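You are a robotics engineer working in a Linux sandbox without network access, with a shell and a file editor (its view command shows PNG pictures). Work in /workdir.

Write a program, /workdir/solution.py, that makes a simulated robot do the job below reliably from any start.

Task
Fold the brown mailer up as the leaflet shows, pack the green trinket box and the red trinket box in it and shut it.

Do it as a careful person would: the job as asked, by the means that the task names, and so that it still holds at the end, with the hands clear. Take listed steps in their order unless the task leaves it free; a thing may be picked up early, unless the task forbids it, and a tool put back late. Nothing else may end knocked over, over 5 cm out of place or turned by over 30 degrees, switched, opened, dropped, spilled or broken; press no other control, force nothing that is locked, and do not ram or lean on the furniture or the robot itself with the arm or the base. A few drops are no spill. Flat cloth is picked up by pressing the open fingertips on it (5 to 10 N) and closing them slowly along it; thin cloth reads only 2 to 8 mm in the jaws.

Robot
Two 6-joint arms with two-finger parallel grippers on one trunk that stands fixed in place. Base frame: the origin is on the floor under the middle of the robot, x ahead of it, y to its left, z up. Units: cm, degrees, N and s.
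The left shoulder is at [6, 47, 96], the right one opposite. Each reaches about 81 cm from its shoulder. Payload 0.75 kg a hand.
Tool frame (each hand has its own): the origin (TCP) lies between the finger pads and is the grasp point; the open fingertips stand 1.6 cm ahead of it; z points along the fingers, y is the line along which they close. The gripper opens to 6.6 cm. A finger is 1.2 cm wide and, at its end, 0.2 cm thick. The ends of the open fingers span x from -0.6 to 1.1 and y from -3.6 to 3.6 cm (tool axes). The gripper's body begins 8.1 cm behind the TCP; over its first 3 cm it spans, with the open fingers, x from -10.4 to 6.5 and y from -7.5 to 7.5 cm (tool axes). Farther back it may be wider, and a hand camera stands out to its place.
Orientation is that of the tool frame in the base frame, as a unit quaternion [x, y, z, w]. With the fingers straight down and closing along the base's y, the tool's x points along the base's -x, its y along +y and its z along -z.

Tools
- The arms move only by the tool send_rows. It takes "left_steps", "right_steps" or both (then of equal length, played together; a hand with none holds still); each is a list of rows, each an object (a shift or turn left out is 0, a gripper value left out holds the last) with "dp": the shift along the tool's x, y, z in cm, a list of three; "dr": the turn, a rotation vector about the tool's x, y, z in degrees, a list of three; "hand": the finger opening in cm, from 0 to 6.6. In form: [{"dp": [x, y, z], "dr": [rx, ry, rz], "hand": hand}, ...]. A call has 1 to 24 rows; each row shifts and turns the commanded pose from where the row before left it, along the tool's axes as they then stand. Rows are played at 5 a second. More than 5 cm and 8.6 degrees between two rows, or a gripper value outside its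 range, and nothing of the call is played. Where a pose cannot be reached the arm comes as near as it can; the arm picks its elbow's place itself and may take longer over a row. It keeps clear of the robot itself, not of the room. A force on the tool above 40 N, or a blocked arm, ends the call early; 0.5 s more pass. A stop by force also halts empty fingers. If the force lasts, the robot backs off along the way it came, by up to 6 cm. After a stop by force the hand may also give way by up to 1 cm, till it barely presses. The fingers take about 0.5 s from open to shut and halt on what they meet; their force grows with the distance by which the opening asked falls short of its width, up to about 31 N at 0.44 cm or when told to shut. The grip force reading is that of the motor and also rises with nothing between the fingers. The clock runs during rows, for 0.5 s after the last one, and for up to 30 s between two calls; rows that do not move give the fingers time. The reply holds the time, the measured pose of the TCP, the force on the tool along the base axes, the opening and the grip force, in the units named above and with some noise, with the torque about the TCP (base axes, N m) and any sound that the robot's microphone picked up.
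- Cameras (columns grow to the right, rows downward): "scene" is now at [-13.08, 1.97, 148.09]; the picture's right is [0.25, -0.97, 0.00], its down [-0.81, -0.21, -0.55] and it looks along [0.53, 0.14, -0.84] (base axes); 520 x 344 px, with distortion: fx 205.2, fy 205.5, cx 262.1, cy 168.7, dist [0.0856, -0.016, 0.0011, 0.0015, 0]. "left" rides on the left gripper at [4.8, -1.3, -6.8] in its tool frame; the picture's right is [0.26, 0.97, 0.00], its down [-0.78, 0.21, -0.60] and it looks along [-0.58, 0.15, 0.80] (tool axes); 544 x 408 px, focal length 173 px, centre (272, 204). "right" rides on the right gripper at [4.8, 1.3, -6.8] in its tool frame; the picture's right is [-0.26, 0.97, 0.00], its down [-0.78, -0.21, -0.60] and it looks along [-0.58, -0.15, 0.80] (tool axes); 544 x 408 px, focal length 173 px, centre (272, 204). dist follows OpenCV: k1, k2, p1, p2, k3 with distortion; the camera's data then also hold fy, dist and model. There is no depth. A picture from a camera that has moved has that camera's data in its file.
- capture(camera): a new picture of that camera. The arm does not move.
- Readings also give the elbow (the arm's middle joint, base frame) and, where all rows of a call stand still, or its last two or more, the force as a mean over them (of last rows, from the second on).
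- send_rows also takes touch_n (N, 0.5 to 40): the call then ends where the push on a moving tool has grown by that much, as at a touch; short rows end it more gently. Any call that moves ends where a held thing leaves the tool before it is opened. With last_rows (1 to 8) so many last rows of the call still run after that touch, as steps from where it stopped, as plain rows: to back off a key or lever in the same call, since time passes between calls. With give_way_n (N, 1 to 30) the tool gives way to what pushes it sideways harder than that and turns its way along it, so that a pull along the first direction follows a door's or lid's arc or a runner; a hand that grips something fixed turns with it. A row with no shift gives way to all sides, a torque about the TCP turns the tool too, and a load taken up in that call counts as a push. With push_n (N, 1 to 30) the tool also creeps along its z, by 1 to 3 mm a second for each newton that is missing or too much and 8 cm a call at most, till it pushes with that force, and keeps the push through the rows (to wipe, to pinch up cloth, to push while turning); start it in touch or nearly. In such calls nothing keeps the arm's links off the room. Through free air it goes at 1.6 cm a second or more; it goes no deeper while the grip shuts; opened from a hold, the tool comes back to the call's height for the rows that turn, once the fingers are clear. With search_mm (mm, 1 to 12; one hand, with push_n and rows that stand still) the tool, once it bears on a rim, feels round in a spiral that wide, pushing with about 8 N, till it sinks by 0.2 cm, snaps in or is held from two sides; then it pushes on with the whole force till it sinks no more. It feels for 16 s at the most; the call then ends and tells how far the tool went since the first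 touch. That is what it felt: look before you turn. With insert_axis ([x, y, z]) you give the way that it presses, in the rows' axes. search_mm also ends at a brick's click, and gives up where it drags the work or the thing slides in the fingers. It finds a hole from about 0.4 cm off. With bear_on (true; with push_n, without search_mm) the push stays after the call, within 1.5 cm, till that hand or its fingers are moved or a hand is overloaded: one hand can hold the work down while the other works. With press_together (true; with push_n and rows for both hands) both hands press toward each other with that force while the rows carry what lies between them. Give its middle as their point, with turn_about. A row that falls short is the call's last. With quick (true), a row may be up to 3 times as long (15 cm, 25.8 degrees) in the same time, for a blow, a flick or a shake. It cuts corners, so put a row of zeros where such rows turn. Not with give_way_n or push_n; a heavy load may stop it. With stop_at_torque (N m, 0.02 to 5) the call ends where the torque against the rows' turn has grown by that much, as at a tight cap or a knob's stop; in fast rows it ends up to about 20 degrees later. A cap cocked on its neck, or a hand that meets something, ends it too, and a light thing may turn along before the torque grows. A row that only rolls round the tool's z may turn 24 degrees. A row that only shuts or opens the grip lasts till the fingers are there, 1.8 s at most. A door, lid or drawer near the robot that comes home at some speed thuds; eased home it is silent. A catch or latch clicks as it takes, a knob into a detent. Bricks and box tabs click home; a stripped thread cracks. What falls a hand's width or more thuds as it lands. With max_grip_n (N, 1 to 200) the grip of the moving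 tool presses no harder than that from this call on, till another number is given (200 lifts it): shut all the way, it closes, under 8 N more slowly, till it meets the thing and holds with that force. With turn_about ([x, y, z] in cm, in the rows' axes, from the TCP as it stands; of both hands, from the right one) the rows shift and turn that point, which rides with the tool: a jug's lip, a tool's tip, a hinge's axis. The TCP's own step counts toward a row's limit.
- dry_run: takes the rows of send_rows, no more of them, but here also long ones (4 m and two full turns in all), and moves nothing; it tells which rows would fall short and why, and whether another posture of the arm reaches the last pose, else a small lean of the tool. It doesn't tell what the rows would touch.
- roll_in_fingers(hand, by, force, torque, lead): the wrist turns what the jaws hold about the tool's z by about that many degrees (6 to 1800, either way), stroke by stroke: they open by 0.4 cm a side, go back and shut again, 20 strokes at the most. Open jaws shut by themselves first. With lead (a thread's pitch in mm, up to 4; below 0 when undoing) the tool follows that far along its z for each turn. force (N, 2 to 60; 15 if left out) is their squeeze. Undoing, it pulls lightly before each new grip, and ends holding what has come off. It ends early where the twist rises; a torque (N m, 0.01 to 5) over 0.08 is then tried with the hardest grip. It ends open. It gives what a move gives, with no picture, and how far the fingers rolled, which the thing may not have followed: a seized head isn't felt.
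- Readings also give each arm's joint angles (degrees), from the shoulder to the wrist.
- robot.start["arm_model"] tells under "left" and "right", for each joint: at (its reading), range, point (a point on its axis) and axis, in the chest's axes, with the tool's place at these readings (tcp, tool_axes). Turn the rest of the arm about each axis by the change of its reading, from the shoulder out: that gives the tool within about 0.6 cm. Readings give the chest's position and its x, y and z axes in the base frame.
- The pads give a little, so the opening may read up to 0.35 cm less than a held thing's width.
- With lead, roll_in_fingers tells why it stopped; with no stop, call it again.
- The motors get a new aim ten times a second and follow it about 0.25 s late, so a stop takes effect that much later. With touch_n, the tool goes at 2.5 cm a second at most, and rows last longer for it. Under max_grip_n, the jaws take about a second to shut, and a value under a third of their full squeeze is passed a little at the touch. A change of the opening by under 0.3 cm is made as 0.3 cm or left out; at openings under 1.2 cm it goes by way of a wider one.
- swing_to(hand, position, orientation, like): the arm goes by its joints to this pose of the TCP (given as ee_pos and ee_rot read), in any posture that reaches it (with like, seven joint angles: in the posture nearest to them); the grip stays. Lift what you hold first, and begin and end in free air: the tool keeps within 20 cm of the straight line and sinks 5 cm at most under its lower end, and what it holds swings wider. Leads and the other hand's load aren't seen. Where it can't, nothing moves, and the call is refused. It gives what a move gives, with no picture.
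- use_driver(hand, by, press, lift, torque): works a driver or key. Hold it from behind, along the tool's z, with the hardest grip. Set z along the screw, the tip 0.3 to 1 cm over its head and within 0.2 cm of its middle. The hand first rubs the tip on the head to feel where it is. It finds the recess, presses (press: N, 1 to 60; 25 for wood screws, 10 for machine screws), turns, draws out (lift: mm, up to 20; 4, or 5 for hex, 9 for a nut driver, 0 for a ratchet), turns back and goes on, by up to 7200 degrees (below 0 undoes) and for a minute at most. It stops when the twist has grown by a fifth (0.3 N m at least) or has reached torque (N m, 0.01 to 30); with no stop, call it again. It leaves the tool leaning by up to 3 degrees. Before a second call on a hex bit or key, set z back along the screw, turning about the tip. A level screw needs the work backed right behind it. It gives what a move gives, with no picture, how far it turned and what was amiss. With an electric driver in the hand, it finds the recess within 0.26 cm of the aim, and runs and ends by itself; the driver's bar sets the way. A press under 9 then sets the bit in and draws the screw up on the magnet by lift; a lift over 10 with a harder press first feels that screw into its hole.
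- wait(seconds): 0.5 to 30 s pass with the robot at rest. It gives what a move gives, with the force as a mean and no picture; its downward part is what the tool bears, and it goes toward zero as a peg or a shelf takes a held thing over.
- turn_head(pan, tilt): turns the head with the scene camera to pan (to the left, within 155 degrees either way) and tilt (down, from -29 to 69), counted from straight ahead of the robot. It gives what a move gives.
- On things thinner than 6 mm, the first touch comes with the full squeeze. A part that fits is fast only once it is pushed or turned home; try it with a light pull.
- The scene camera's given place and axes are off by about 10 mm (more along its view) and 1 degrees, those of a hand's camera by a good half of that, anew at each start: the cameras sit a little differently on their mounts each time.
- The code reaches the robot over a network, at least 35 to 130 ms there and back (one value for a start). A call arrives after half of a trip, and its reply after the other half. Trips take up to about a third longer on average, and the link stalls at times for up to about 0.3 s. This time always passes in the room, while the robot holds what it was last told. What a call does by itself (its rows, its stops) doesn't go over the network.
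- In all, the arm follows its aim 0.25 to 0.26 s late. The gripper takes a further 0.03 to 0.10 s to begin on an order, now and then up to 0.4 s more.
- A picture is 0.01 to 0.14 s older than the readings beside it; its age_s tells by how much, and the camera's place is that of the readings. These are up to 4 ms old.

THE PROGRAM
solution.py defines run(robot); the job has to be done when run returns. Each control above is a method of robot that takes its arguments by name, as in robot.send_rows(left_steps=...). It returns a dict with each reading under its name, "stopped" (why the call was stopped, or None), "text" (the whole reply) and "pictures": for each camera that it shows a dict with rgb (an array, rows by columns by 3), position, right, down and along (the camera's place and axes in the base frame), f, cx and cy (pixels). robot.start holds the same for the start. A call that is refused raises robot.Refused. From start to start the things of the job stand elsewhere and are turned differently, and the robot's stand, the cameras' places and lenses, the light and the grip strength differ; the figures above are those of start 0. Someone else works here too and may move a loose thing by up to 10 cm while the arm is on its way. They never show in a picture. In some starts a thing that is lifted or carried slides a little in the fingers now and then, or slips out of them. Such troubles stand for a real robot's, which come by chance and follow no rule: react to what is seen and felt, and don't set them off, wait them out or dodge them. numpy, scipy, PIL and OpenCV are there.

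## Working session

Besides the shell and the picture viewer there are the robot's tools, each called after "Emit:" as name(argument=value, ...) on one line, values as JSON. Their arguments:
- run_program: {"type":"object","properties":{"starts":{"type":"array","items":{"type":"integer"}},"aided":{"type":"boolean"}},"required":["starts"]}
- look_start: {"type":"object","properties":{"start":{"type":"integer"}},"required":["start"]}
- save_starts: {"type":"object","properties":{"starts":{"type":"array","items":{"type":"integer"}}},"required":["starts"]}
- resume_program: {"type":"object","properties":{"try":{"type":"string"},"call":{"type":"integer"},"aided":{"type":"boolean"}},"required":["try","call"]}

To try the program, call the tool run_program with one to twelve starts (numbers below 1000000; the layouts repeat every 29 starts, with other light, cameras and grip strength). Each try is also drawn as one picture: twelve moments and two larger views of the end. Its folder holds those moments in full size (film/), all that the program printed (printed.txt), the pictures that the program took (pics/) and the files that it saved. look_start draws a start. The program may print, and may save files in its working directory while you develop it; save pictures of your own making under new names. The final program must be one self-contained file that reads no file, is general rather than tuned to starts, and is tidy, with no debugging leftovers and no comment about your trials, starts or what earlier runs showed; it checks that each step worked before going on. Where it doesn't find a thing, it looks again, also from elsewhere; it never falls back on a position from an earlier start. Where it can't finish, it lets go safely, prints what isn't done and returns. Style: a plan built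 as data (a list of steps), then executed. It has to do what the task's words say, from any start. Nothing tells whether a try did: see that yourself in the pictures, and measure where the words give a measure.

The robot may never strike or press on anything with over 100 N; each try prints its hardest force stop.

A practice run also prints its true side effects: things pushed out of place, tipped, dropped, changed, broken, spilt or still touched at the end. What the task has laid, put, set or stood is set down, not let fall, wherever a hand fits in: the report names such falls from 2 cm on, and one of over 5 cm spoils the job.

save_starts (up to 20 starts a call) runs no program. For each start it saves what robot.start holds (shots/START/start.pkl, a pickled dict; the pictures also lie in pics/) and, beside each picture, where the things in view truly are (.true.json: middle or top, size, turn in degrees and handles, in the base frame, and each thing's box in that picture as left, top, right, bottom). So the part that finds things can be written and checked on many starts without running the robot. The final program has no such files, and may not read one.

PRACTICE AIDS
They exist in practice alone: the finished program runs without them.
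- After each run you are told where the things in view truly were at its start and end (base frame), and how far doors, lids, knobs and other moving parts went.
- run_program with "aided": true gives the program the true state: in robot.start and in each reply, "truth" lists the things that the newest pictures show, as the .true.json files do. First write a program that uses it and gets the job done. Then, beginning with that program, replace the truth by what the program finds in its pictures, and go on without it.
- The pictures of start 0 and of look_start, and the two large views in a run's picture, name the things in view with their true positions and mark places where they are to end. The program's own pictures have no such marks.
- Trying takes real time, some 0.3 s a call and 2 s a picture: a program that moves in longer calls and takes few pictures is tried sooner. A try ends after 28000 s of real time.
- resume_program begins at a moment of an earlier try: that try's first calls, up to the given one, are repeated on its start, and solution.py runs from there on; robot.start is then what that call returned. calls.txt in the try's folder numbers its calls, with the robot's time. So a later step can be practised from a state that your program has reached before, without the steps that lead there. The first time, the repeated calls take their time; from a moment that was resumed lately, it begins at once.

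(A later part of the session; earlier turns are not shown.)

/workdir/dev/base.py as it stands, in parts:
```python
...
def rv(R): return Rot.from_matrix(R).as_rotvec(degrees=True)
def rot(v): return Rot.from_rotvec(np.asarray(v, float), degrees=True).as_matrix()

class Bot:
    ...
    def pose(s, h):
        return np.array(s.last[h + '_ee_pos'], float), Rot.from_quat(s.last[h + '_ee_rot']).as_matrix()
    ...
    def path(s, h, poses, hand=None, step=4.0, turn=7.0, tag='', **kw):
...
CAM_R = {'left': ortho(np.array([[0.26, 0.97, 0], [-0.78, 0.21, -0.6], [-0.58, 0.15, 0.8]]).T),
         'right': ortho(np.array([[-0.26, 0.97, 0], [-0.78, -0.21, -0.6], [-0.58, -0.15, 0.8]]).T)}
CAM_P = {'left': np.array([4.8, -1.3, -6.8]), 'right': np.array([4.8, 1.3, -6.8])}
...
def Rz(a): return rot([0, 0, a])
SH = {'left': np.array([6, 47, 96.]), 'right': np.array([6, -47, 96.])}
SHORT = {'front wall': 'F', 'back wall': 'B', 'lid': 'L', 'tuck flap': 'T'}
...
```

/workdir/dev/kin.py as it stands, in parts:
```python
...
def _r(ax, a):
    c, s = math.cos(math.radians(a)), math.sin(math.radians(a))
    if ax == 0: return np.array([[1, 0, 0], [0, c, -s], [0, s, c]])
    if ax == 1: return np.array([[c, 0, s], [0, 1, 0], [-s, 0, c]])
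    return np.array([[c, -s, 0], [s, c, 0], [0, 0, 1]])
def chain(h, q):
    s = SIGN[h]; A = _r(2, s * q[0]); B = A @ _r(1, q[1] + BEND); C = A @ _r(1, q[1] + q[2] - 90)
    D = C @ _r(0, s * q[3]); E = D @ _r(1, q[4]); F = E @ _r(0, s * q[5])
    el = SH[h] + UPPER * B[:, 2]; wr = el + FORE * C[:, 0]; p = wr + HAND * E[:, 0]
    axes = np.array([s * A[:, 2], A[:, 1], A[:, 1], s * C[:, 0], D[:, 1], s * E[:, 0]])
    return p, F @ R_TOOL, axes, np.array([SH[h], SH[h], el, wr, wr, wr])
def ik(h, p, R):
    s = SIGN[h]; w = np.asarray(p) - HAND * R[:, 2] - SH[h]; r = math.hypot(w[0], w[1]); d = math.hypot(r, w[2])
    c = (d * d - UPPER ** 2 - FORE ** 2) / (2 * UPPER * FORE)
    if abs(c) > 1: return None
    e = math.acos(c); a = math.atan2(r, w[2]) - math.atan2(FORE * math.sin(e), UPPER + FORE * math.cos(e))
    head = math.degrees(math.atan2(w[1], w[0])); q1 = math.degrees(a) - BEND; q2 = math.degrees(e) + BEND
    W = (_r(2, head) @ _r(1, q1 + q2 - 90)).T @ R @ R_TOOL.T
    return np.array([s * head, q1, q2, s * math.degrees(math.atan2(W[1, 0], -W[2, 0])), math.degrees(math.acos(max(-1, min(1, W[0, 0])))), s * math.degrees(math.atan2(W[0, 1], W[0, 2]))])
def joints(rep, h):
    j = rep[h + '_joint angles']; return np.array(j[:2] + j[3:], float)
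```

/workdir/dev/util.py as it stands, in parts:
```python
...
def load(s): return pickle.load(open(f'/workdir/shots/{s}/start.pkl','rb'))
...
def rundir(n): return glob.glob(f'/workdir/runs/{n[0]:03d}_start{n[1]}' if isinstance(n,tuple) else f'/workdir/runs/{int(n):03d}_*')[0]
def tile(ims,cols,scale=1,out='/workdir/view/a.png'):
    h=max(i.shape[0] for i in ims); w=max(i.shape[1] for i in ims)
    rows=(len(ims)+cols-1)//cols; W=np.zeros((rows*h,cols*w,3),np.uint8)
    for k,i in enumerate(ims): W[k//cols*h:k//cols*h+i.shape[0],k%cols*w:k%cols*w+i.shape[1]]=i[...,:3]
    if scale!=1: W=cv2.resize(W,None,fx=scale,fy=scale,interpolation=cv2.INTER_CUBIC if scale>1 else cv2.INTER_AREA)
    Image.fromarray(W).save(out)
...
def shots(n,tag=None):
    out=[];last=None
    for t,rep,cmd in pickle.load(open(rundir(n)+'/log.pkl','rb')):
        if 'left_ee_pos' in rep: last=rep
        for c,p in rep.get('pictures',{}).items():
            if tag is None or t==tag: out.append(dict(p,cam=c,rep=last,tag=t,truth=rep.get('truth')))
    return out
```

View /workdir/view/a.png

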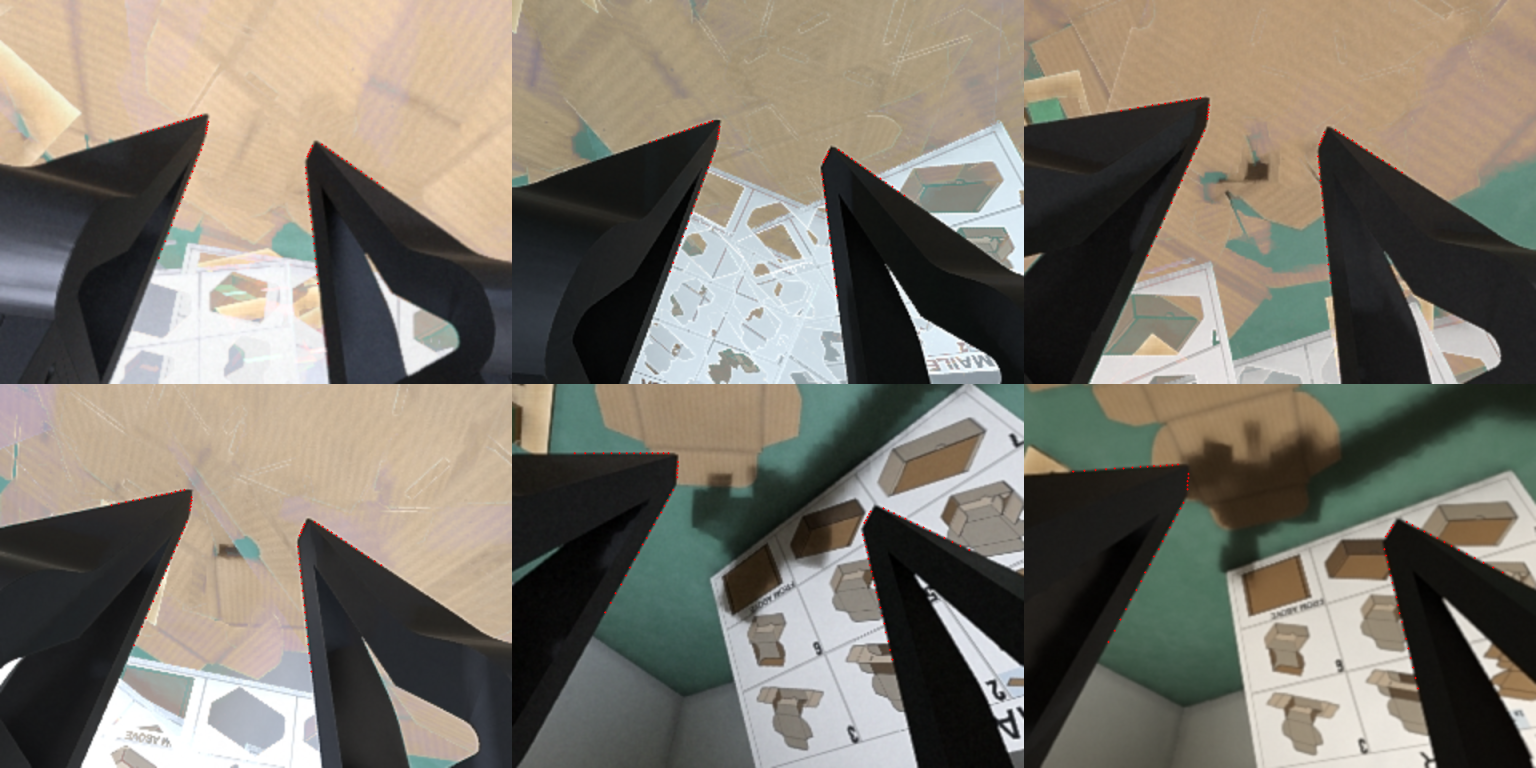

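```bash
cd /workdir
cat > dev/model.py <<'E'

TABLE_Z, THICK = 74.0, 0.28
def _arc(cx, cy, r, a0, a1, n):
    return [(cx + r * math.cos(a), cy + r * math.sin(a)) for a in np.radians(np.linspace(a0, a1, n))]
def _sym(half):
    return half + [(-x, y) for x, y in half[::-1]]
def _panels():
    P = {'floor': (None, None, None, _sym([(8.33, -5.65), (8.33, 5.65)])),
         'F': ('floor', (0, -5.65), (-1, 0), _sym(_arc(0, -10.97, 1.0, 80, 0, 4) + [(8.05, -10.97), (8.05, -5.65)])),
         'B': ('floor', (0, 5.65), (1, 0), _sym([(8.05, 5.65), (8.05, 10.94)])),
         'L': ('B', (0, 10.94), (1, 0), _sym([(7.22, 10.94), (7.22, 21.91)])),
         'T': ('L', (0, 21.91), (1, 0), _sym([(6.72, 21.91)] + _arc(4.85, 24.83, 1.87, 0, 90, 5)))}
    ear = [(8.0, 5.98), (12.9, 5.98), (13.35, 6.4), (13.35, 9.2), (10.8, 10.6), (8.0, 10.75)]
    tab = [(19.57, 1.9), (19.9, 2.05), (19.9, 3.8), (19.57, 3.95), (19.57, 5.08), (14.3, 5.35)]
    for side, s in (('l', -1), ('r', 1)):
        for name, parent, x, poly in (
                ('fe', 'F', 8.0, [(x, -y) for x, y in ear[::-1]]), ('be', 'B', 8.0, ear),
                ('o', 'floor', 8.33, [(8.33, -5.65), (9.0, -5.8), (13.63, -5.8), (13.63, 5.8), (9.0, 5.8), (8.33, 5.65)]),
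                ('t', side + 'o', 13.63, [(13.63, -5.35), (14.3, -5.35), (14.3, 5.35), (13.63, 5.35)]),
                ('i', side + 't', 14.3, [(x, -y) for x, y in tab[::-1]] + tab),
                ('w', 'L', 7.2, [(7.2, 11.2), (8.3, 11.65), (9.5, 12.6), (10.5, 14.0), (11.6, 15.9), (11.6, 19.85), (7.2, 21.3)])):
            P[side + name] = (parent, (s * x, 0), (0, -s), [(s * u, v) for u, v in poly][::s])
    return P
PANELS = _panels()
NAMES = list(PANELS)
IDX = {n: i for i, n in enumerate(NAMES)}
SLOTS = [[(sx * x, sy * y) for x, y in ((7.47, 1.8), (7.47, 4.2), (7.95, 4.2), (7.95, 1.8))][::sx * sy] for sx in (1, -1) for sy in (1, -1)]
LINEAGE = np.zeros((len(NAMES), len(NAMES)), bool)
for _n in NAMES[1:]:
    LINEAGE[IDX[_n]] = LINEAGE[IDX[PANELS[_n][0]]]; LINEAGE[IDX[_n], IDX[_n]] = True
def _rim(step=0.45):
    pts, out, owner = [], [], []
    for k, poly in [(IDX[n], PANELS[n][3]) for n in NAMES] + [(0, s) for s in SLOTS]:
        for a, b in zip(np.array(poly), np.roll(poly, -1, 0)):
            L = np.linalg.norm(b - a); n = int(L / step)
            for i in range(n if L > 0.5 else 0):
                pts.append(a + (b - a) * (i + 0.5) / n); out.append([(b - a)[1] / L, -(b - a)[0] / L]); owner.append(k)
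    pts, out, n = np.array(pts), np.array(out), len(pts)
    face = np.repeat([1.0, -1.0], n)
    return np.c_[np.tile(pts, (2, 1)), face * THICK / 2], np.c_[np.tile(out, (2, 1)), 0 * face], face, np.tile(owner, 2)
RIM, RIM_OUT, RIM_FACE, RIM_OWNER = _rim()
LABELS = np.full((840, 840), -1, np.int16)
for _k, _poly in [(IDX[n], PANELS[n][3]) for n in NAMES] + [(-1, s) for s in SLOTS]:
    cv2.fillPoly(LABELS, [np.round((np.array(_poly) + [21, 13]) * 20 * 16).astype(np.int32)], _k, shift=4)

class Mailer:
    """Place of the floor panel and the angle of each crease (0 is flat)."""
    def __init__(s, pos, R, ang=None):
        s.pos = np.array(pos, float); s.R = np.array(R, float); s.ang = np.zeros(len(NAMES)) if ang is None else np.array(ang, float)
    def copy(s, **ang):
        m = Mailer(s.pos, s.R, s.ang)
        for n, a in ang.items(): m[n] = a
        return m
    def __getitem__(s, n): return s.ang[IDX[n]]
    def __setitem__(s, n, a): s.ang[IDX[n]] = a
    @property
    def yaw(s): return math.degrees(math.atan2(s.R[1, 0], s.R[0, 0]))
    def frames(s):
        n = len(NAMES); R = np.zeros((n, 3, 3)); t = np.zeros((n, 3)); ax = np.zeros((n, 3)); pv = np.zeros((n, 3))
        R[0], t[0] = s.R, s.pos
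        for k in range(1, n):
            parent, p, a, _ = PANELS[NAMES[k]]; j = IDX[parent]; p = np.array([*p, 0.0]); a = np.array([*a, 0.0])
            R[k] = R[j] @ (_r(0, a[0] * s.ang[k]) if a[0] else _r(1, a[1] * s.ang[k]))
            pv[k] = R[j] @ p + t[j]; t[k] = pv[k] - R[k] @ p; ax[k] = R[j] @ a
        return R, t, ax, pv
    def at(s, name, x, y, z=0.0):
        R, t, _, _ = s.frames(); return R[IDX[name]] @ [x, y, z] + t[IDX[name]]
    def __str__(s):
        return ' '.join('%s=%.0f' % (n, s[n]) for n in NAMES[1:] if abs(s[n]) > 1.5) + ' | %s %.1f' % (s.pos, s.yaw)

def cast(frames, eye, rays):
    """Depth and number of the first panel that each ray meets."""
    R, t = frames[:2]; o = np.einsum('kji,kj->ki', R, eye - t); d = np.einsum('kji,nj->kni', R, rays)
    z = -o[:, None, 2] / np.where(abs(d[..., 2]) < 1e-9, 1e-9, d[..., 2])
    u = np.clip((o[:, None, :2] + d[..., :2] * z[..., None] + [21, 13]) * 20 + 0.5, 0, 839).astype(int)
    z = np.where((LABELS[u[..., 1], u[..., 0]] == np.arange(len(R))[:, None]) & (z > 0), z, np.inf)
    return z.min(0), z.argmin(0)
E
cat > dev/vision.py <<'E'

FINGER = np.array([[1.491, 1.47, -1.5], [0.863, 0.174, 1.516], [0.863, 0, 1.516], [-0.096, 0, 1.491], [-1.675, 0.429, -3.0]])
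def sample(img, uv):
    uv = np.asarray(uv, np.float32); flat = uv.reshape(-1, uv.shape[-2], 2) if uv.ndim > 2 else uv[None]
    out = cv2.remap(img, flat[..., 0], flat[..., 1], cv2.INTER_LINEAR, borderMode=cv2.BORDER_REPLICATE)
    return out.reshape(uv.shape[:-1] + img.shape[2:])
def ramp(x, a, b): return np.clip((x - a) / (b - a), 0, 1)
def chroma(rgb):
    g = np.log(cv2.GaussianBlur(rgb.astype(np.float32), (0, 0), 0.7) + 4)
    return np.dstack([g[..., 0] - g[..., 1], g[..., 1] - g[..., 2]])

class View:
    """A picture with the place of its camera."""
    def __init__(s, pic, eye, axes):
        s.rgb = pic['rgb']; s.eye = np.array(eye, float); s.axes = np.array(axes, float)
        s.f = np.array([pic['f'], pic.get('fy', pic['f'])]); s.c = np.array([pic['cx'], pic['cy']]) - 0.5
        s.dist = pic.get('dist'); s.eye0, s.axes0 = s.eye.copy(), s.axes.copy()
        s.info = np.diag(1 / np.array([1.5] * 3 + [4.0] * 3) ** 2)
        s.img = cv2.GaussianBlur(s.rgb.astype(np.float32), (0, 0), 0.5); s.hidden = np.zeros(s.rgb.shape[:2], np.uint8)
    def project(s, X):
        x = (np.asarray(X) - s.eye) @ s.axes; u = x[..., :2] / np.maximum(x[..., 2:], 0.05)
        if s.dist is not None:
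            k1, k2, p1, p2, k3 = s.dist; a, b = u[..., 0], u[..., 1]; r = np.minimum(a * a + b * b, 3.0); k = 1 + r * (k1 + r * (k2 + r * k3))
            u = np.stack([a * k + 2 * p1 * a * b + p2 * (r + 2 * a * a), b * k + p1 * (r + 2 * b * b) + 2 * p2 * a * b], -1)
        return s.c + s.f * u
    def classify(s, tint=(0, 0)):
        c = chroma(s.rgb) - np.array(tint, np.float32); lum = s.img.mean(-1); seen = 1.0 - s.hidden
        card = ramp(c[..., 0], 0.0, 0.1) * ramp(c[..., 1], 0.03, 0.12) * ramp(c[..., 0], 0.7, 0.55) * ramp(lum, 8, 16)
        green = ramp(c[..., 0], -0.1, -0.25) * ramp(c[..., 1], -0.12, -0.04) * ramp(lum, 8, 14)
        pale = ramp(lum, 85, 110) * ramp(c[..., 0], 0.12, 0.05)
        s.kind = (np.dstack([card, np.maximum(green, pale), green]) * seen[..., None]).astype(np.float32)
    def inside(s, u, margin=4):
        h, w = s.rgb.shape[:2]
        return (u[..., 0] > margin) & (u[..., 0] < w - 1 - margin) & (u[..., 1] > margin) & (u[..., 1] < h - 1 - margin)

def rim_points(frames, ix):
    R, t = frames[:2]; k = RIM_OWNER[ix]
    return np.einsum('nij,nj->ni', R[k], RIM[ix]) + t[k]
def outline(v, frames):
    """The card's visible contour: rim numbers, pixels, outward normals and whether more card lies behind."""
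    R = frames[0][RIM_OWNER]; X = rim_points(frames, slice(None)); d = X - v.eye; z = d @ v.axes[:, 2]
    out = np.einsum('nij,nj->ni', R, RIM_OUT); up = R[:, :, 2] * RIM_FACE[:, None]; u = v.project(X)
    ix = np.flatnonzero(((d * out).sum(1) * (d * up).sum(1) < 0) & (z > 1.5) & v.inside(u))
    X, d, z, u, out, up = X[ix], d[ix], z[ix], u[ix], out[ix], up[ix]
    tang = np.cross(up, out); side = np.cross(d, tang); side /= np.linalg.norm(side, axis=1)[:, None] + 1e-9
    side *= np.sign((side * (out + up)).sum(1))[:, None]
    t2 = v.project(X + 0.02 * tang) - u; length = np.linalg.norm(t2, axis=1) + 1e-9; n = np.c_[t2[:, 1], -t2[:, 0]] / length[:, None]
    n *= np.sign((n * (v.project(X + 0.02 * side) - u)).sum(1))[:, None]
    px = (z / v.f[0])[:, None]; rays = np.vstack([d, d + side * px * 2.5])
    depth, panel = cast(frames, v.eye, rays); m = len(ix); dist = np.linalg.norm(d, axis=1)
    gap = (depth[m:] - 1) * dist; behind = np.isfinite(gap)
    ok = ((depth[:m] - 1) * dist > -0.25) & (gap > 0.7) & (length > 0.04)
    return ix[ok], u[ok], n[ok], behind[ok]
def find_edges(v, frames, reach, inner=True):
    ix, u, n, behind = outline(v, frames)
    if not inner: ix, u, n, behind = ix[~behind], u[~behind], n[~behind], behind[~behind]
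    if len(ix) == 0: return ix, u, n, np.zeros(0)
    s = np.arange(-reach - 3, reach + 4.0); P = u[:, None] + n[:, None] * s[:, None]; t = np.c_[-n[:, 1], n[:, 0]][:, None]
    rgb = sum(sample(v.img, P + k * t) for k in (-1.2, 0, 1.2)) / 3; kind = sample(v.kind, P) * v.inside(P, 0)[..., None]
    before = lambda a: (a[:, 1:-5] + a[:, 2:-4]) / 2; after = lambda a: (a[:, 4:-2] + a[:, 5:-1]) / 2
    card, back = kind[..., 0], kind[..., 1]; lum = np.log(rgb.mean(-1) + 6)
    step = abs(after(lum) - before(lum)); both = np.minimum(before(card), after(card))
    score = np.where(behind[:, None], both * step / (step + 0.1), before(card) * after(back))
    score = score * (1 - 0.4 * (s[3:-3] / (reach + 0.5)) ** 2); k = score.argmax(1); i = np.arange(len(k))
    win = rgb[i[:, None], k[:, None] + np.arange(7)]; dc = win[:, 5:].mean(1) - win[:, :2].mean(1)
    g = np.maximum((np.diff(win, axis=1) * dc[:, None]).sum(-1), 0); g = np.maximum(g - 0.15 * g.max(1, keepdims=True), 0)
    off = s[k + 3] + (g * (np.arange(6) - 2.5)).sum(1) / (g.sum(1) + 1e-6)
    w = np.where(behind, 0.3 * ramp(score[i, k], 0.25, 0.6), ramp(score[i, k], 0.25, 0.6)); ok = w > 0
    return ix[ok], (u + n * off[:, None])[ok], n[ok], w[ok]

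def fit(m, views, spread, reaches=(12, 8, 5, 3, 3), move=(1.0, 3.0), lift=(0.02, 0.1), inner=True):
    """Fit the mailer and the cameras' places to the edges in the views. Returns the mailer and its covariance."""
    m0, m = m, m.copy(); n = len(NAMES); size = 5 + n + 6 * len(views); deg = math.pi / 180
    sd = np.r_[move[0], move[0], lift[0], lift[1], lift[1], move[1], [spread.get(k, spread.get('*', 0.01)) for k in NAMES[1:]]]
    for reach in reaches:
        frames = m.frames(); found = [find_edges(v, frames, reach, inner and reach < 9) for v in views]
        for it in range(3):
            frames = m.frames(); H = np.zeros((size, size)); g = np.zeros(size); own = np.arange(5 + n)
            H[own, own] = 1 / sd ** 2; g[own] = np.r_[m.pos - m0.pos, rv(m.R @ m0.R.T), (m.ang - m0.ang)[1:]] / sd ** 2
            for j, (v, (ix, target, normal, w)) in enumerate(zip(views, found)):
                cam = 5 + n + 6 * j + np.arange(6); H[np.ix_(cam, cam)] += v.info
                g[cam] += v.info @ np.r_[v.eye - v.eye0, rv(v.axes @ v.axes0.T)]
                v.support = 0.0; v.hits = np.zeros(n)
                if len(ix) == 0: continue
                X = rim_points(frames, ix); u = v.project(X); r = ((u - target) * normal).sum(1)
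                G = np.stack([((v.project(X + 0.01 * e) - u) * normal).sum(1) * 100 for e in np.eye(3)], 1)
                hinge = (np.cross(X[:, None] - frames[3][None, 1:], G[:, None]) * frames[2][None, 1:]).sum(-1) * LINEAGE[RIM_OWNER[ix], 1:]
                J = np.c_[G, np.cross(X - m.pos, G) * deg, hinge * deg, -G, -np.cross(X - v.eye, G) * deg]
                scale = max(0.8, reach / 3.5); W = w / (1 + (r / scale) ** 2) ** 2 / (1.2 * scale ** 0.5) ** 2
                both = np.r_[own, cam]; H[np.ix_(both, both)] += J.T @ (J * W[:, None]); g[both] += J.T @ (W * r)
                v.hits = np.bincount(RIM_OWNER[ix], w * (abs(r) < 1.2), n); v.support = float(v.hits.sum())
            d = -np.linalg.solve(H, g)
            m.pos += d[:3]; m.R = rot(d[3:6]) @ m.R; m.ang[1:] += d[6:5 + n]
            for v, e in zip(views, d[5 + n:].reshape(-1, 6)):
                v.eye = v.eye + e[:3]; v.axes = rot(e[3:]) @ v.axes
    return m, np.linalg.inv(H)
E
cat > dev/dbg.py <<'E'

def overlay(v, m, k=2):
    im = cv2.resize(v.rgb, None, fx=k, fy=k, interpolation=cv2.INTER_CUBIC)
    ix, u, n, behind = outline(v, m.frames())
    for p, bh in zip(u, behind): cv2.circle(im, tuple(np.round((p + .5) * k - .5).astype(int).tolist()), 1, (0, 0, 255) if bh else (255, 0, 0), -1)
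    return im
def true_mailer(truth, m=None):
    T = {t['name'].replace('brown mailer', '').strip() or 'floor': t for t in truth}
    m = Mailer([0, 0, 0], np.eye(3)) if m is None else m.copy()
    if 'floor' in T: m.pos = np.r_[T['floor']['centre'][:2], TABLE_Z + THICK / 2]; m.R = Rz(T['floor']['yaw'])
    for n, t in T.items():
        if n in SHORT: m[SHORT[n]] = t['now']
    if 'floor' in T and T['floor']['tilt'] == 0:
        fl = [(np.array(t['centre'][:2]), n) for n, t in T.items() if n in SHORT and not np.any(abs(m.ang[LINEAGE[IDX[SHORT[n]]]]) > 1)]
        if len(fl) > 3:
            CEN = dict(F=(0, -8.3), B=(0, 8.3), L=(0, 16.44), T=(0, 24.2), rfe=(10.46, -8.17), rbe=(10.46, 8.17), ro=(11, 0), rt=(13.98, 0), ri=(16.9, 0), rw=(9.13, 16.55))
            CEN.update({'l' + k[1:]: (-x, y) for k, (x, y) in list(CEN.items()) if k[0] == 'r'})
            A = np.array([complex(*CEN[SHORT[n]]) for p, n in fl] + [0]); B = np.array([complex(*p) for p, n in fl] + [complex(*m.pos[:2])])
            r = ((B - B.mean()) * np.conj(A - A.mean())).sum(); r /= abs(r); c = B.mean() - r * A.mean()
            m.pos[:2] = c.real, c.imag; m.R = Rz(np.degrees(np.angle(r)))
    return m
E
cat > dev/lib.py <<'E'
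import sys; sys.path.insert(0,'/workdir/dev')
from util import *
exec(open('/workdir/dev/base.py').read().split('import sys')[0])
for f in ('kin','model','vision','dbg'): exec(compile(open(f'/workdir/dev/{f}.py').read(),f,'exec'))
E
cat > dev/t1.py <<'E'
exec(open('/workdir/dev/lib.py').read())
_,MO=pickle.load(open('/workdir/dev/mounts.pkl','rb'))
out=[];ims=[]
for st in(4,0,7,21):
    for p in shots((6,st),'cal'):
        h=p['cam']; mo=MO[(st,h)]; P=np.array(p['rep'][h+'_ee_pos']); R=Rot.from_quat(p['rep'][h+'_ee_rot']).as_matrix()
        if not any(t['name']=='brown mailer' for t in p['truth']): continue
        m=true_mailer(p['truth']); cp=CAM_P[h]+mo[:3]; cr=rot(mo[3:])@CAM_R[h]
        v=View(p,P+R@cp,R@cr); v.classify()
        _,C=fit(m,[v],{},(30,20,14,10,6,4,3,3),(.001,.001),(.001,.001))
        Rt=v.axes@cr.T; Pt=v.eye-Rt@cp
        out.append((st,h,joints(p['rep'],h),P,R,Pt,Rt,v.support,C[-6:,-6:],v,m))
        if st==7: ims.append(overlay(v,m,1)); print(h,'%3d'%v.support,Pt-P,rv(Rt@R.T),joints(p['rep'],h).round(0))
pickle.dump([o[:9] for o in out],open('/workdir/dev/cal.pkl','wb'))
tile(ims[::3],4,.75)
E
time python3 dev/t1.py
```

```text
left 106 [-0.12 -0.04  0.18] [-1.08  1.43  4.62] [ 52.  22.  95.   9.  63. -73.]
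left 147 [-0.18  0.01 -0.12] [-1.36  0.74  3.38] [ 61.  59.  28.  -7. 110. -18.]
left 151 [-0.1   0.    0.08] [-1.89  1.83  4.39] [53. 21. 95.  1. 53.  1.]
left 168 [-0.03 -0.17  0.21] [-0.84  1.69  4.64] [51. 34. 86. 18. 63. 14.]
left  99 [-0.04 -0.25  0.34] [-0.63  1.85  4.34] [51. 47. 64. 17. 79. 14.]
left  94 [ 0.04 -0.2   0.2 ] [-0.21  1.39  4.75] [44. 43. 82. 20. 71. 29.]
left 160 [-0.07 -0.02  0.07] [-1.94  1.77  4.24] [52. 29. 83.  4. 60. 31.]
left 186 [ 0.26 -0.02  0.33] [-1.54  2.31  4.14] [37. 27. 83. 25. 69. 38.]
left 140 [ 0.07 -0.06  0.32] [-0.37  1.75  3.59] [ 40.  60.  38.  30. 105.  47.]
left 199 [0.   0.15 0.17] [-2.43  2.13  4.42] [ 50.   6. 116.   7.  34.  48.]
left 171 [-0.04 -0.11  0.26] [-1.43  1.93  4.37] [46. 25. 84. 16. 72. 54.]
left 138 [-0.13 -0.01 -0.13] [-2.24  1.31  3.23] [ 62.  55.  34. -16.  95.  95.]
left 116 [-0.24  0.08 -0.22] [-1.77  0.57  3.72] [ 60.  64.  37. -13.  96. 100.]
left 111 [-0.13 -0.03  0.06] [-0.93  0.87  3.74] [ 50.  47.  50.   8. 106. 102.]
left 149 [0.21 0.2  0.18] [-2.36  2.27  4.43] [ 46.  10. 111.  27.  39. 103.]
left 199 [-0.2   0.   -0.05] [-1.87  1.8   3.62] [ 68.  45.  51.  -8.  84. 112.]
left  71 [ 0.03  0.02 -0.03] [-1.18  1.22  4.66] [ 48.  29.  97.  14.  51. 122.]
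left  55 [-0.14 -0.11  0.02] [-1.04  1.05  4.5 ] [ 48.  26.  90.  10.  65. 133.]
right 211 [-0.39  0.14 -0.51] [-1.71 -2.15 -1.01] [ 31.  45.  82.  57.  56. -81.]
right 154 [-0.35  0.8  -0.25] [ 1.56 -2.82 -0.02] [ 55.  47.  53.   4.  91. -70.]
right 103 [-0.26  0.73 -0.13] [ 1.12 -2.79  0.03] [ 47.  57.  45.   5.  79. -41.]
right 132 [-0.46  0.82  0.09] [ 1.18 -2.66 -0.2 ] [ 50.  64.  33.   6.  76. -28.]
right 143 [-0.5   0.77  0.2 ] [ 0.77 -2.49 -0.27] [ 53.  42.  78.  26.  40. -25.]
right 118 [-0.14  0.84 -0.04] [ 0.99 -2.36 -0.45] [ 51.  37.  66.   4.  86. -24.]
right 137 [-1.08  1.41  0.34] [ 2.1  -1.57  1.71] [ 65.  42.  73. -37.  52.  -2.]
right 200 [-0.21  0.87  0.18] [ 1.18 -2.44 -0.02] [50. 31. 74.  8. 64. 24.]
right 143 [-0.58  0.81  0.4 ] [ 1.38 -2.15 -0.07] [59. 34. 89. 29. 25. 29.]
right 203 [-0.41  1.06  0.14] [ 1.68 -2.36  0.22] [61. 40. 53. -7. 85. 31.]
right 151 [-0.38  0.52  0.02] [ 0.5  -2.62 -0.36] [ 50.  26. 105.  35.  40.  32.]
right  56 [-0.53  0.86 -0.45] [ 1.25 -2.81 -0.57] [ 57.  64.  33.  10. 101.  52.]
right  73 [-0.52  0.43 -0.48] [ 0.14 -1.92 -1.22] [50. 58. 61. 47. 68. 56.]
right 163 [-1.1   1.34  0.6 ] [ 2.21 -1.5   1.  ] [ 69.  50.  56. -18.  49.  62.]
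right 152 [-0.43  0.75 -0.38] [ 0.44 -2.08 -1.41] [48. 60. 32. 37. 95. 84.]
right 157 [-0.27  0.7   0.09] [ 0.69 -2.41 -0.78] [44. 48. 52. 25. 65. 92.]
right  84 [-0.45  0.75 -0.19] [ 0.7  -2.31 -0.93] [ 50.  62.  42.  31.  69. 108.]
right 105 [-0.39  0.45 -0.33] [ 0.37 -2.63 -0.96] [ 47.  48.  70.  44.  61. 113.]
real	0m12.610s
user	0m11.833s
sys	0m0.853s
```

View /workdir/view/a.png

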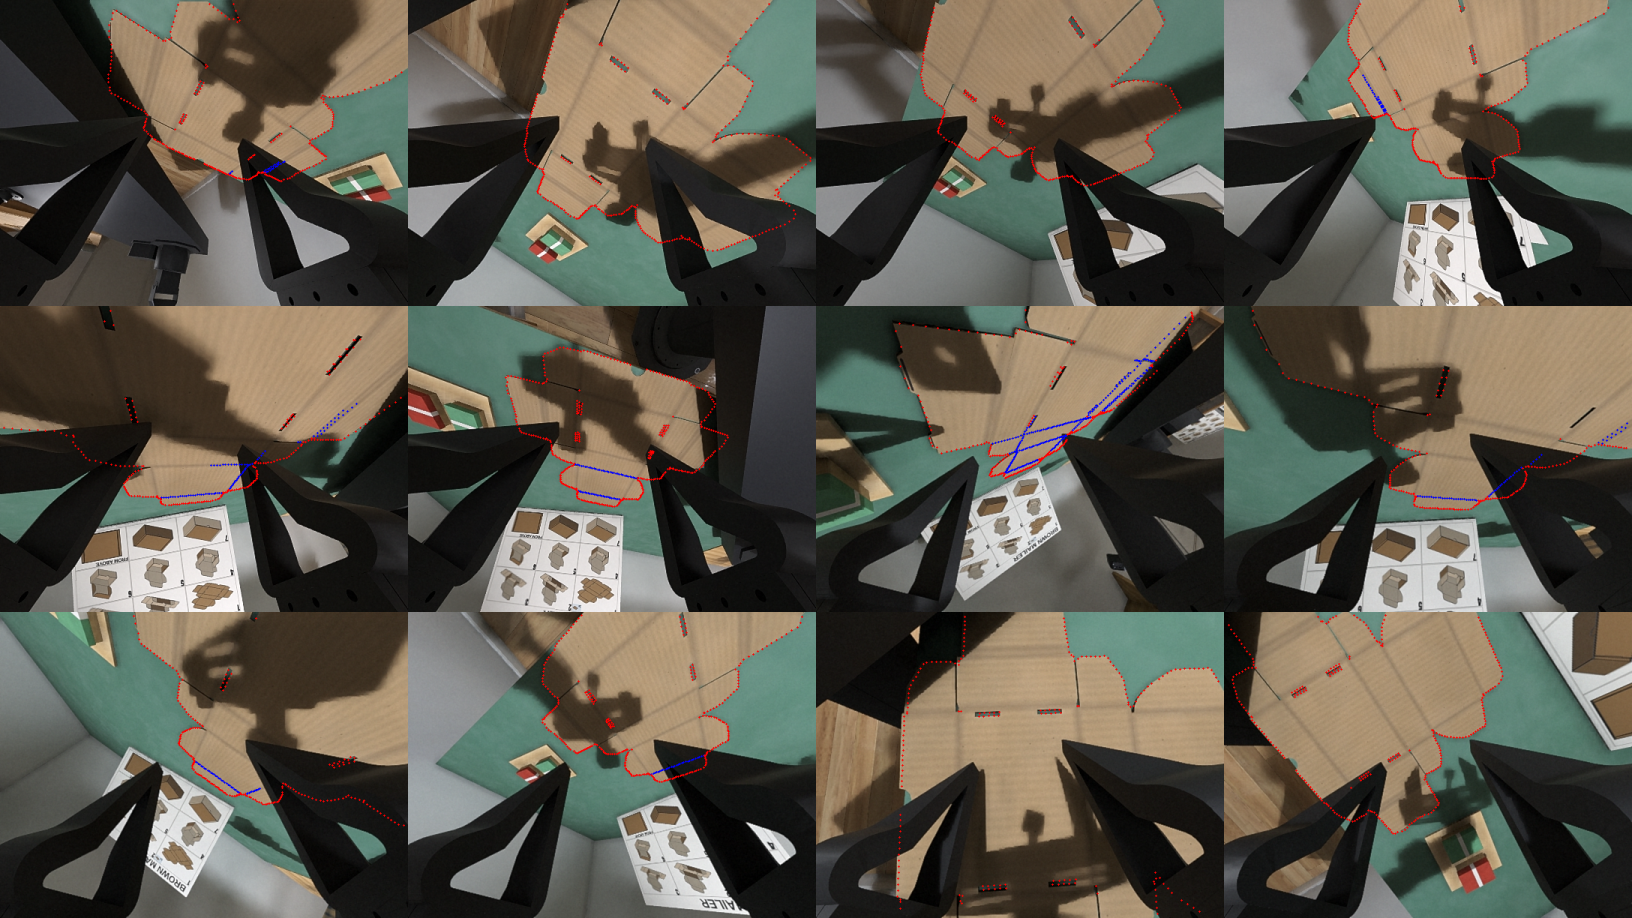

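```bash
cd /workdir; cat > dev/t2.py <<'E'
exec(open('/workdir/dev/lib.py').read())
D=pickle.load(open('/workdir/dev/cal.pkl','rb'))
deg=np.pi/180
def feats(h,q):
    p,R,ax,pt=chain(h,q); J=np.vstack([np.cross(ax,p-pt).T*deg,ax.T])
    mass=[(0.8,(pt[1]+pt[2])/2,1),(0.9,(pt[2]+pt[3])/2,2),(0.9,p-R[:,2]*12-R[:,0]*1.5,5)]
    tau=np.array([sum(np.cross(c-pt[j],[0,0,-9.8*m])@ax[j]/100 for m,c,k in mass if k>=j) for j in range(6)])
    Z=np.zeros((3,3)); S=lambda v:np.array([[0,-v[2],v[1]],[v[2],0,-v[0]],[-v[1],v[0],0]])
    return dict(off=J,grav=(J*tau)[:,1:5],toolp=np.vstack([R,Z]),toolr=np.vstack([Z,R]),basep=np.vstack([np.eye(3),Z]),baser=np.vstack([-S(p-SH[h])*deg,np.eye(3)])[:,:2],gain=J*(q-[50,40,70,10,70,0])/50,sgn=(J*np.tanh(tau/.1))[:,3:6])
for use in(['off'],['off','toolp'],['off','grav'],['off','toolp','toolr'],['off','grav','toolp','toolr'],['off','grav','toolp','toolr','basep'],['off','grav','toolp','toolr','sgn'],['off','grav','toolp','toolr','gain']):
    print(use); allr=[]
    for st in(4,0,7,21):
        for h in('left','right'):
            d=[o for o in D if o[0]==st and o[1]==h and o[7]>60]
            A=np.array([np.hstack([feats(h,o[2])[u] for u in use]) for o in d]); y=np.array([np.r_[o[5]-o[3],rv(o[6]@o[4].T)] for o in d]); w=np.ones(len(d))
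            for it in range(6):
                W=w[:,None]*np.array([1,1,1,.4,.4,.4]); n=A.shape[2]
                x=np.linalg.lstsq(np.vstack([(A*W[...,None]).reshape(-1,n),np.eye(n)*.04]),np.r_[(y*W).ravel(),np.zeros(n)],rcond=None)[0]; r=y-A@x
                w=1/(1+(np.linalg.norm(r*[1,1,1,.4,.4,.4],axis=1)/.3)**2)
            allr.append(r)
            if use in(['off','grav','toolp','toolr'],['off']): print('  ',st,h,len(d),x,np.median(abs(r),0)*1.5)
    print('   ==',np.median(abs(np.vstack(allr)),0)*1.5)
E
python3 dev/t2.py
```

```text
['off']
   4 left 18 [-1.78  0.66 -1.78  2.78  3.4   0.9 ] [0.13 0.21 0.08 0.36 0.41 0.13]
   4 right 18 [ 1.11  0.89 -0.87 -4.26  0.68 -0.28] [0.09 0.11 0.09 0.37 0.15 0.16]
   0 left 18 [ 1.83 -0.87  1.25 -2.32 -3.26  1.95] [0.09 0.27 0.09 0.14 0.18 0.18]
   0 right 17 [-2.15 -0.15 -0.02  3.82  2.94  0.56] [0.18 0.15 0.5  0.83 0.27 0.57]
   7 left 17 [-0.7  -0.43  0.68  2.33 -0.67  2.8 ] [0.04 0.08 0.08 0.25 0.21 0.11]
   7 right 17 [ 1.34 -0.6   0.95 -1.31 -2.93  1.36] [0.12 0.24 0.09 0.4  0.31 0.1 ]
   21 left 18 [ 0.49 -0.44  0.57 -0.21 -1.34 -1.81] [0.12 0.09 0.07 0.27 0.16 0.2 ]
   21 right 16 [ 1.32 -0.31 -0.22 -3.56  1.38  1.56] [0.23 0.16 0.09 0.43 0.15 0.27]
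   == [0.11 0.16 0.1  0.32 0.23 0.17]
['off', 'toolp']
   == [0.09 0.13 0.08 0.24 0.22 0.15]
['off', 'grav']
   == [0.1  0.15 0.07 0.28 0.22 0.18]
['off', 'toolp', 'toolr']
   == [0.1  0.12 0.08 0.2  0.17 0.14]
['off', 'grav', 'toolp', 'toolr']
   4 left 18 [-1.78  1.79 -1.32  2.76  3.01  0.46 -0.11 -0.07 -0.03 -0.25 -0.03 -0.04 -0.25 -0.12  0.16 -0.46] [0.11 0.15 0.05 0.5  0.15 0.1 ]
   4 right 18 [ 1.1   1.36 -0.07 -4.22  0.56 -0.16 -0.03 -0.23 -0.24  0.31  0.03  0.06 -0.09  0.2   0.05 -0.16] [0.06 0.09 0.05 0.2  0.16 0.12]
   0 left 18 [ 1.84 -1.22  0.47 -2.36 -3.14  1.01  0.03  0.22  0.8  -0.3   0.02 -0.09  0.09  0.   -0.08 -1.01] [0.1  0.19 0.06 0.12 0.15 0.07]
   0 right 17 [-1.71  0.52  0.47  4.27  2.2   0.35 -0.05 -0.3   0.61 -0.61 -0.1   0.19 -0.39  0.53  0.01  0.35] [0.16 0.18 0.13 0.46 0.21 0.45]
   7 left 17 [-0.65 -0.81  1.1   2.2  -0.71  1.44  0.04 -0.09  0.15 -0.41 -0.02  0.01  0.03  0.13  0.2  -1.44] [0.06 0.06 0.05 0.11 0.17 0.07]
   7 right 17 [ 1.27 -1.44  1.19 -1.3  -2.86  0.65  0.07 -0.06  0.4   0.15  0.07  0.08  0.16  0.03 -0.04  0.65] [0.15 0.18 0.07 0.36 0.24 0.12]
   21 left 18 [ 0.49 -0.83  0.84 -0.28 -1.28 -0.89  0.04 -0.07  0.47 -0.07  0.01 -0.01  0.08  0.02  0.14  0.89] [0.1  0.09 0.05 0.15 0.17 0.16]
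   21 right 16 [ 1.39  0.24 -0.51 -4.08  0.78  1.09  0.04 -0.07 -0.59  0.15  0.24  0.1  -0.4  -0.09 -0.61  1.09] [0.06 0.04 0.05 0.15 0.1  0.09]
   == [0.09 0.1  0.06 0.2  0.16 0.12]
['off', 'grav', 'toolp', 'toolr', 'basep']
   == [0.06 0.06 0.06 0.12 0.14 0.09]
['off', 'grav', 'toolp', 'toolr', 'sgn']
   == [0.1  0.1  0.06 0.19 0.16 0.12]
['off', 'grav', 'toolp', 'toolr', 'gain']
   == [0.09 0.08 0.06 0.2  0.14 0.16]
```

```bash
cd /workdir; cat > dev/t3.py <<'E'
exec(open('/workdir/dev/lib.py').read())
import matplotlib
E
cat > dev/t3.py <<'E'
exec(open('/workdir/dev/lib.py').read())
def grav(h,q):
    p,R,ax,pt=chain(h,q)
    mass=[(0.8,(pt[1]+pt[2])/2,1),(0.9,(pt[2]+pt[3])/2,2),(0.9,p-R[:,2]*12-R[:,0]*1.5,5)]
    return np.array([sum(np.cross(c-pt[j],[0,0,-9.8*m])@ax[j]/100 for m,c,k in mass if k>=j) for j in range(6)])
rows=[]
for run in[(6,4),(6,7),(6,0),(6,21),5]:
    prev={}
    for t,rep,cmd in pickle.load(open(rundir(run)+'/log.pkl','rb')):
        if 'left_ee_pos' not in rep: continue
        if rep['stopped']: break
        for h in('left','right'):
            q=ik(h,np.array(rep[h+'_ee_pos']),Rot.from_quat(rep[h+'_ee_rot']).as_matrix()); qc=ik(h,*cmd[h])
            if qc is None or q is None: continue
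            if h in prev and np.abs(prev[h]-qc).max()>1e-6:
                p,R,ax,pt=chain(h,q); tau=np.cross(ax,p-pt)@np.array(rep[h+'_ft_force'])/100+ax@np.array(rep[h+'_moment'])
                rows.append((run,h,q-qc,tau,grav(h,q),qc-prev[h],q))
            prev[h]=qc
for j in range(6):
    for sel in([r for r in rows if r[0]!=5],[r for r in rows if r[0]==5]):
        A=np.array([[r[3][j],r[4][j],1] for r in sel]); y=np.array([r[2][j] for r in sel]); x=np.linalg.lstsq(A,y,rcond=None)[0]
        A2=np.array([[np.sign(r[5][j]),r[4][j],1] for r in sel]); x2=np.linalg.lstsq(A2,y,rcond=None)[0]
        print(j,'dq~tau,grav,1',x,'res %.2f of %.2f'%((y-A@x).std(),y.std()),'| sign',x2,'%.2f'%(y-A2@x2).std(), 'tau sd %.2f'%A[:,0].std())
for r in rows[:36:2]: print(r[1][0],r[2],r[3],np.sign(r[5]).astype(int),r[4][1:3])
E
python3 dev/t3.py
```

```text
0 dq~tau,grav,1 [-2.32  0.   -0.96] res 6.49 of 6.62 | sign [-1.55  0.   -0.9 ] 6.43 tau sd 0.55
0 dq~tau,grav,1 [0.6  0.   0.04] res 0.45 of 0.57 | sign [-0.61  0.   -0.09] 0.47 tau sd 0.59
1 dq~tau,grav,1 [ 0.17  0.52 -4.62] res 6.06 of 6.12 | sign [-2.5   1.03 -8.88] 5.58 tau sd 2.17
1 dq~tau,grav,1 [ 0.21  0.18 -1.18] res 0.16 of 0.68 | sign [ 0.06 -0.06 -0.35] 0.66 tau sd 4.41
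2 dq~tau,grav,1 [ -1.36 -20.38  79.43] res 12.44 of 15.54 | sign [ -3.13 -21.93  84.94] 12.23 tau sd 1.65
2 dq~tau,grav,1 [ 0.21  0.3  -0.54] res 0.23 of 0.48 | sign [-0.07  0.08 -0.11] 0.46 tau sd 2.30
3 dq~tau,grav,1 [ 28.26 -60.72   4.83] res 30.33 of 33.08 | sign [-11.05 -68.66   5.18] 28.77 tau sd 0.17
3 dq~tau,grav,1 [-0.25 -3.15 -0.55] res 0.82 of 0.84 | sign [-0.32 -3.45 -0.29] 0.80 tau sd 0.26
4 dq~tau,grav,1 [-2.04 -2.3  -4.24] res 16.08 of 16.23 | sign [-3.44 -2.66 -4.31] 15.88 tau sd 1.14
4 dq~tau,grav,1 [ 0.27 -0.69  0.41] res 0.17 of 0.29 | sign [-0.24 -0.71  0.24] 0.20 tau sd 0.42
5 dq~tau,grav,1 [   8.63 -388.32   28.65] res 67.49 of 69.61 | sign [ -19.56 -397.43   45.32] 66.73 tau sd 0.13
5 dq~tau,grav,1 [ 6.42 -4.56  0.26] res 0.31 of 0.41 | sign [-0.48  0.96 -0.37] 0.27 tau sd 0.05
l [-0.12  0.88 -0.31  0.82  0.32 -0.82] [-0.12  0.21 -1.5   0.02 -0.93 -0.05] [ 1 -1  1  1 -1  1] [7.06 3.25]
l [ 0.08  0.22 -0.36  0.17  0.19 -0.32] [-0.52  1.61  2.39  0.02  1.82 -0.05] [ 1  1 -1 -1  1  1] [9.95 3.79]
l [-0.36 -0.71  1.28  0.13 -0.65 -0.16] [-0.36  0.58  1.69  0.01  1.3   0.02] [ 1  1 -1 -1  1  1] [9.66 3.67]
l [ 0.02 -0.03 -0.84  0.02  0.4  -0.37] [-0.08 -0.58 -0.31  0.01  0.01 -0.03] [ 1  1  1 -1 -1  1] [9.3  3.85]
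l [ 0.36  0.9  -0.53  0.05  0.19 -0.43] [ 0.15  0.08 -1.51 -0.1  -1.08 -0.07] [-1 -1  1  1 -1  1] [6.37 3.72]
l [-0.04  1.21 -0.43  0.32  0.12 -0.45] [-0.13 -0.13 -1.87 -0.01 -1.58 -0.07] [ 1 -1  1 -1  1  1] [8.89 3.56]
l [-0.02 -0.18 -0.67  0.78  0.3  -0.7 ] [-0.28 -0.76 -0.51 -0.1  -0.06  0.03] [-1  1  1 -1 -1  1] [7.89 3.68]
l [ 0.28 -0.53  0.31  0.05  0.   -0.24] [ 0.44  0.47  1.65  0.29  1.05 -0.05] [-1  1 -1  1  1  1] [8.47 3.59]
l [ 0.27  1.02 -0.5   0.29  0.36 -0.44] [ 0.42  0.01 -1.46  0.01 -1.04 -0.02] [-1 -1  1 -1 -1  1] [6.94 3.56]
r [-0.03 -0.1   0.73 -0.37 -0.19 -0.09] [-0.18  0.28  0.89 -0.18  0.41 -0.08] [ 1  1 -1  1  1  1] [4.28 4.04]
r [-0.38  2.14 -0.16 -1.28  0.05  0.05] [-1.07  0.61 -1.1  -0.1  -0.96 -0.  ] [ 1 -1  1 -1  1  1] [8.85 3.57]
r [-0.11  2.08  0.03 -0.89  0.49  0.19] [ 0.72  0.06 -1.69 -0.05 -1.16 -0.02] [ 1 -1  1 -1 -1  1] [8.64 4.07]
r [ 0.14  0.34  1.47 -0.97 -0.55 -0.53] [ 0.35  0.49  1.73 -0.04  1.38 -0.05] [-1  1 -1  1  1  1] [9.44 4.18]
r [-0.    1.36 -0.8  -1.23  0.45 -0.16] [ 0.3   0.19  0.46 -0.02  0.5  -0.01] [-1  1 -1  1  1  1] [10.16  4.08]
r [ 0.03  1.62  0.61 -1.4  -0.38 -0.04] [-0.11  0.08 -1.3  -0.11 -0.91 -0.07] [-1 -1  1  1  1  1] [7.76 3.83]
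r [-0.07  0.49  1.25 -1.33 -0.47 -0.35] [-0.09 -0.36 -0.26  0.04 -0.11  0.01] [-1  1 -1  1  1  1] [10.63  4.16]
r [-0.02  2.14  0.35 -0.87 -0.17 -0.17] [ 0.02  0.37 -1.32  0.   -0.86 -0.06] [-1 -1  1  1 -1  1] [8.11 3.92]
r [ 0.09  1.87  0.51 -0.95 -0.61 -0.74] [-0.03  1.3  -0.45 -0.04 -0.61 -0.08] [-1 -1  1  1  1  1] [8.69 3.85]
```

```bash
cd /workdir; python3 - <<'E'
src=open('/workdir/dev/t3.py').read().split('for j in range(6):\n    for sel')[0]
exec(src)
for run in[(6,4),(6,7),(6,0),(6,21)]:
  for h in('left','right'):
    s=''
    for j in range(6):
        sel=[r for r in rows if r[0]==run and r[1]==h and abs(r[2]).max()<4 and abs(r[5][j])>3]
        g=np.array([r[4][j] for r in sel])
        A=np.array([[np.sign(r[5][j]),1] for r in sel]); y=np.array([r[2][j] for r in sel]); w=np.ones(len(y))
        for i in range(8): x=np.linalg.lstsq(A*w[:,None],y*w,rcond=None)[0]; w=1/(1+((y-A@x)/.4)**2)
        s+=' | %5.2f %5.2f (%.2f)'%(*x,np.median(abs(y-A@x))*1.5)
    print(run,h[0],s)
print()
for r in rows:
    if r[0]==5: print(r[1][0],r[2],r[5],r[3][:5])
E
```

```text
(6, 4) l  | -0.13  0.11 (0.08) | -0.64  0.25 (0.23) | -0.49 -0.00 (0.51) | -0.05  0.11 (0.20) | -0.10  0.20 (0.16) | -0.20 -0.09 (0.22)
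(6, 4) r  | -0.05 -0.08 (0.09) | -0.79  1.33 (0.16) | -0.20  0.60 (0.46) | -0.11 -1.01 (0.19) | -0.18 -0.20 (0.25) | -0.36  0.27 (0.26)
(6, 7) l  | -0.22  0.08 (0.13) | -0.60  0.31 (0.24) | -0.37 -0.15 (0.32) | -0.15  0.32 (0.12) | -0.18  0.11 (0.27) | -0.13 -0.23 (0.18)
(6, 7) r  | -0.19 -0.05 (0.11) | -0.81  0.63 (0.35) | -0.35 -0.25 (0.36) | -0.27 -0.36 (0.20) | -0.04  0.16 (0.30) | -0.24 -0.08 (0.21)
(6, 0) l  | -0.09 -0.19 (0.14) | -0.37  0.39 (0.22) | -0.23 -0.17 (0.35) | -0.22 -0.05 (0.34) | -0.00  0.11 (0.32) | -0.22 -0.06 (0.14)
numpy/_core/fromnumeric.py:3860: RuntimeWarning: Mean of empty slice.
  return _methods._mean(a, axis=axis, dtype=dtype,
numpy/_core/_methods.py:144: RuntimeWarning: invalid value encountered in scalar divide
  ret = ret.dtype.type(ret / rcount)
Traceback (most recent call last):
  File "<stdin>", line 11, in <module>
TypeError: not enough arguments for format string
```

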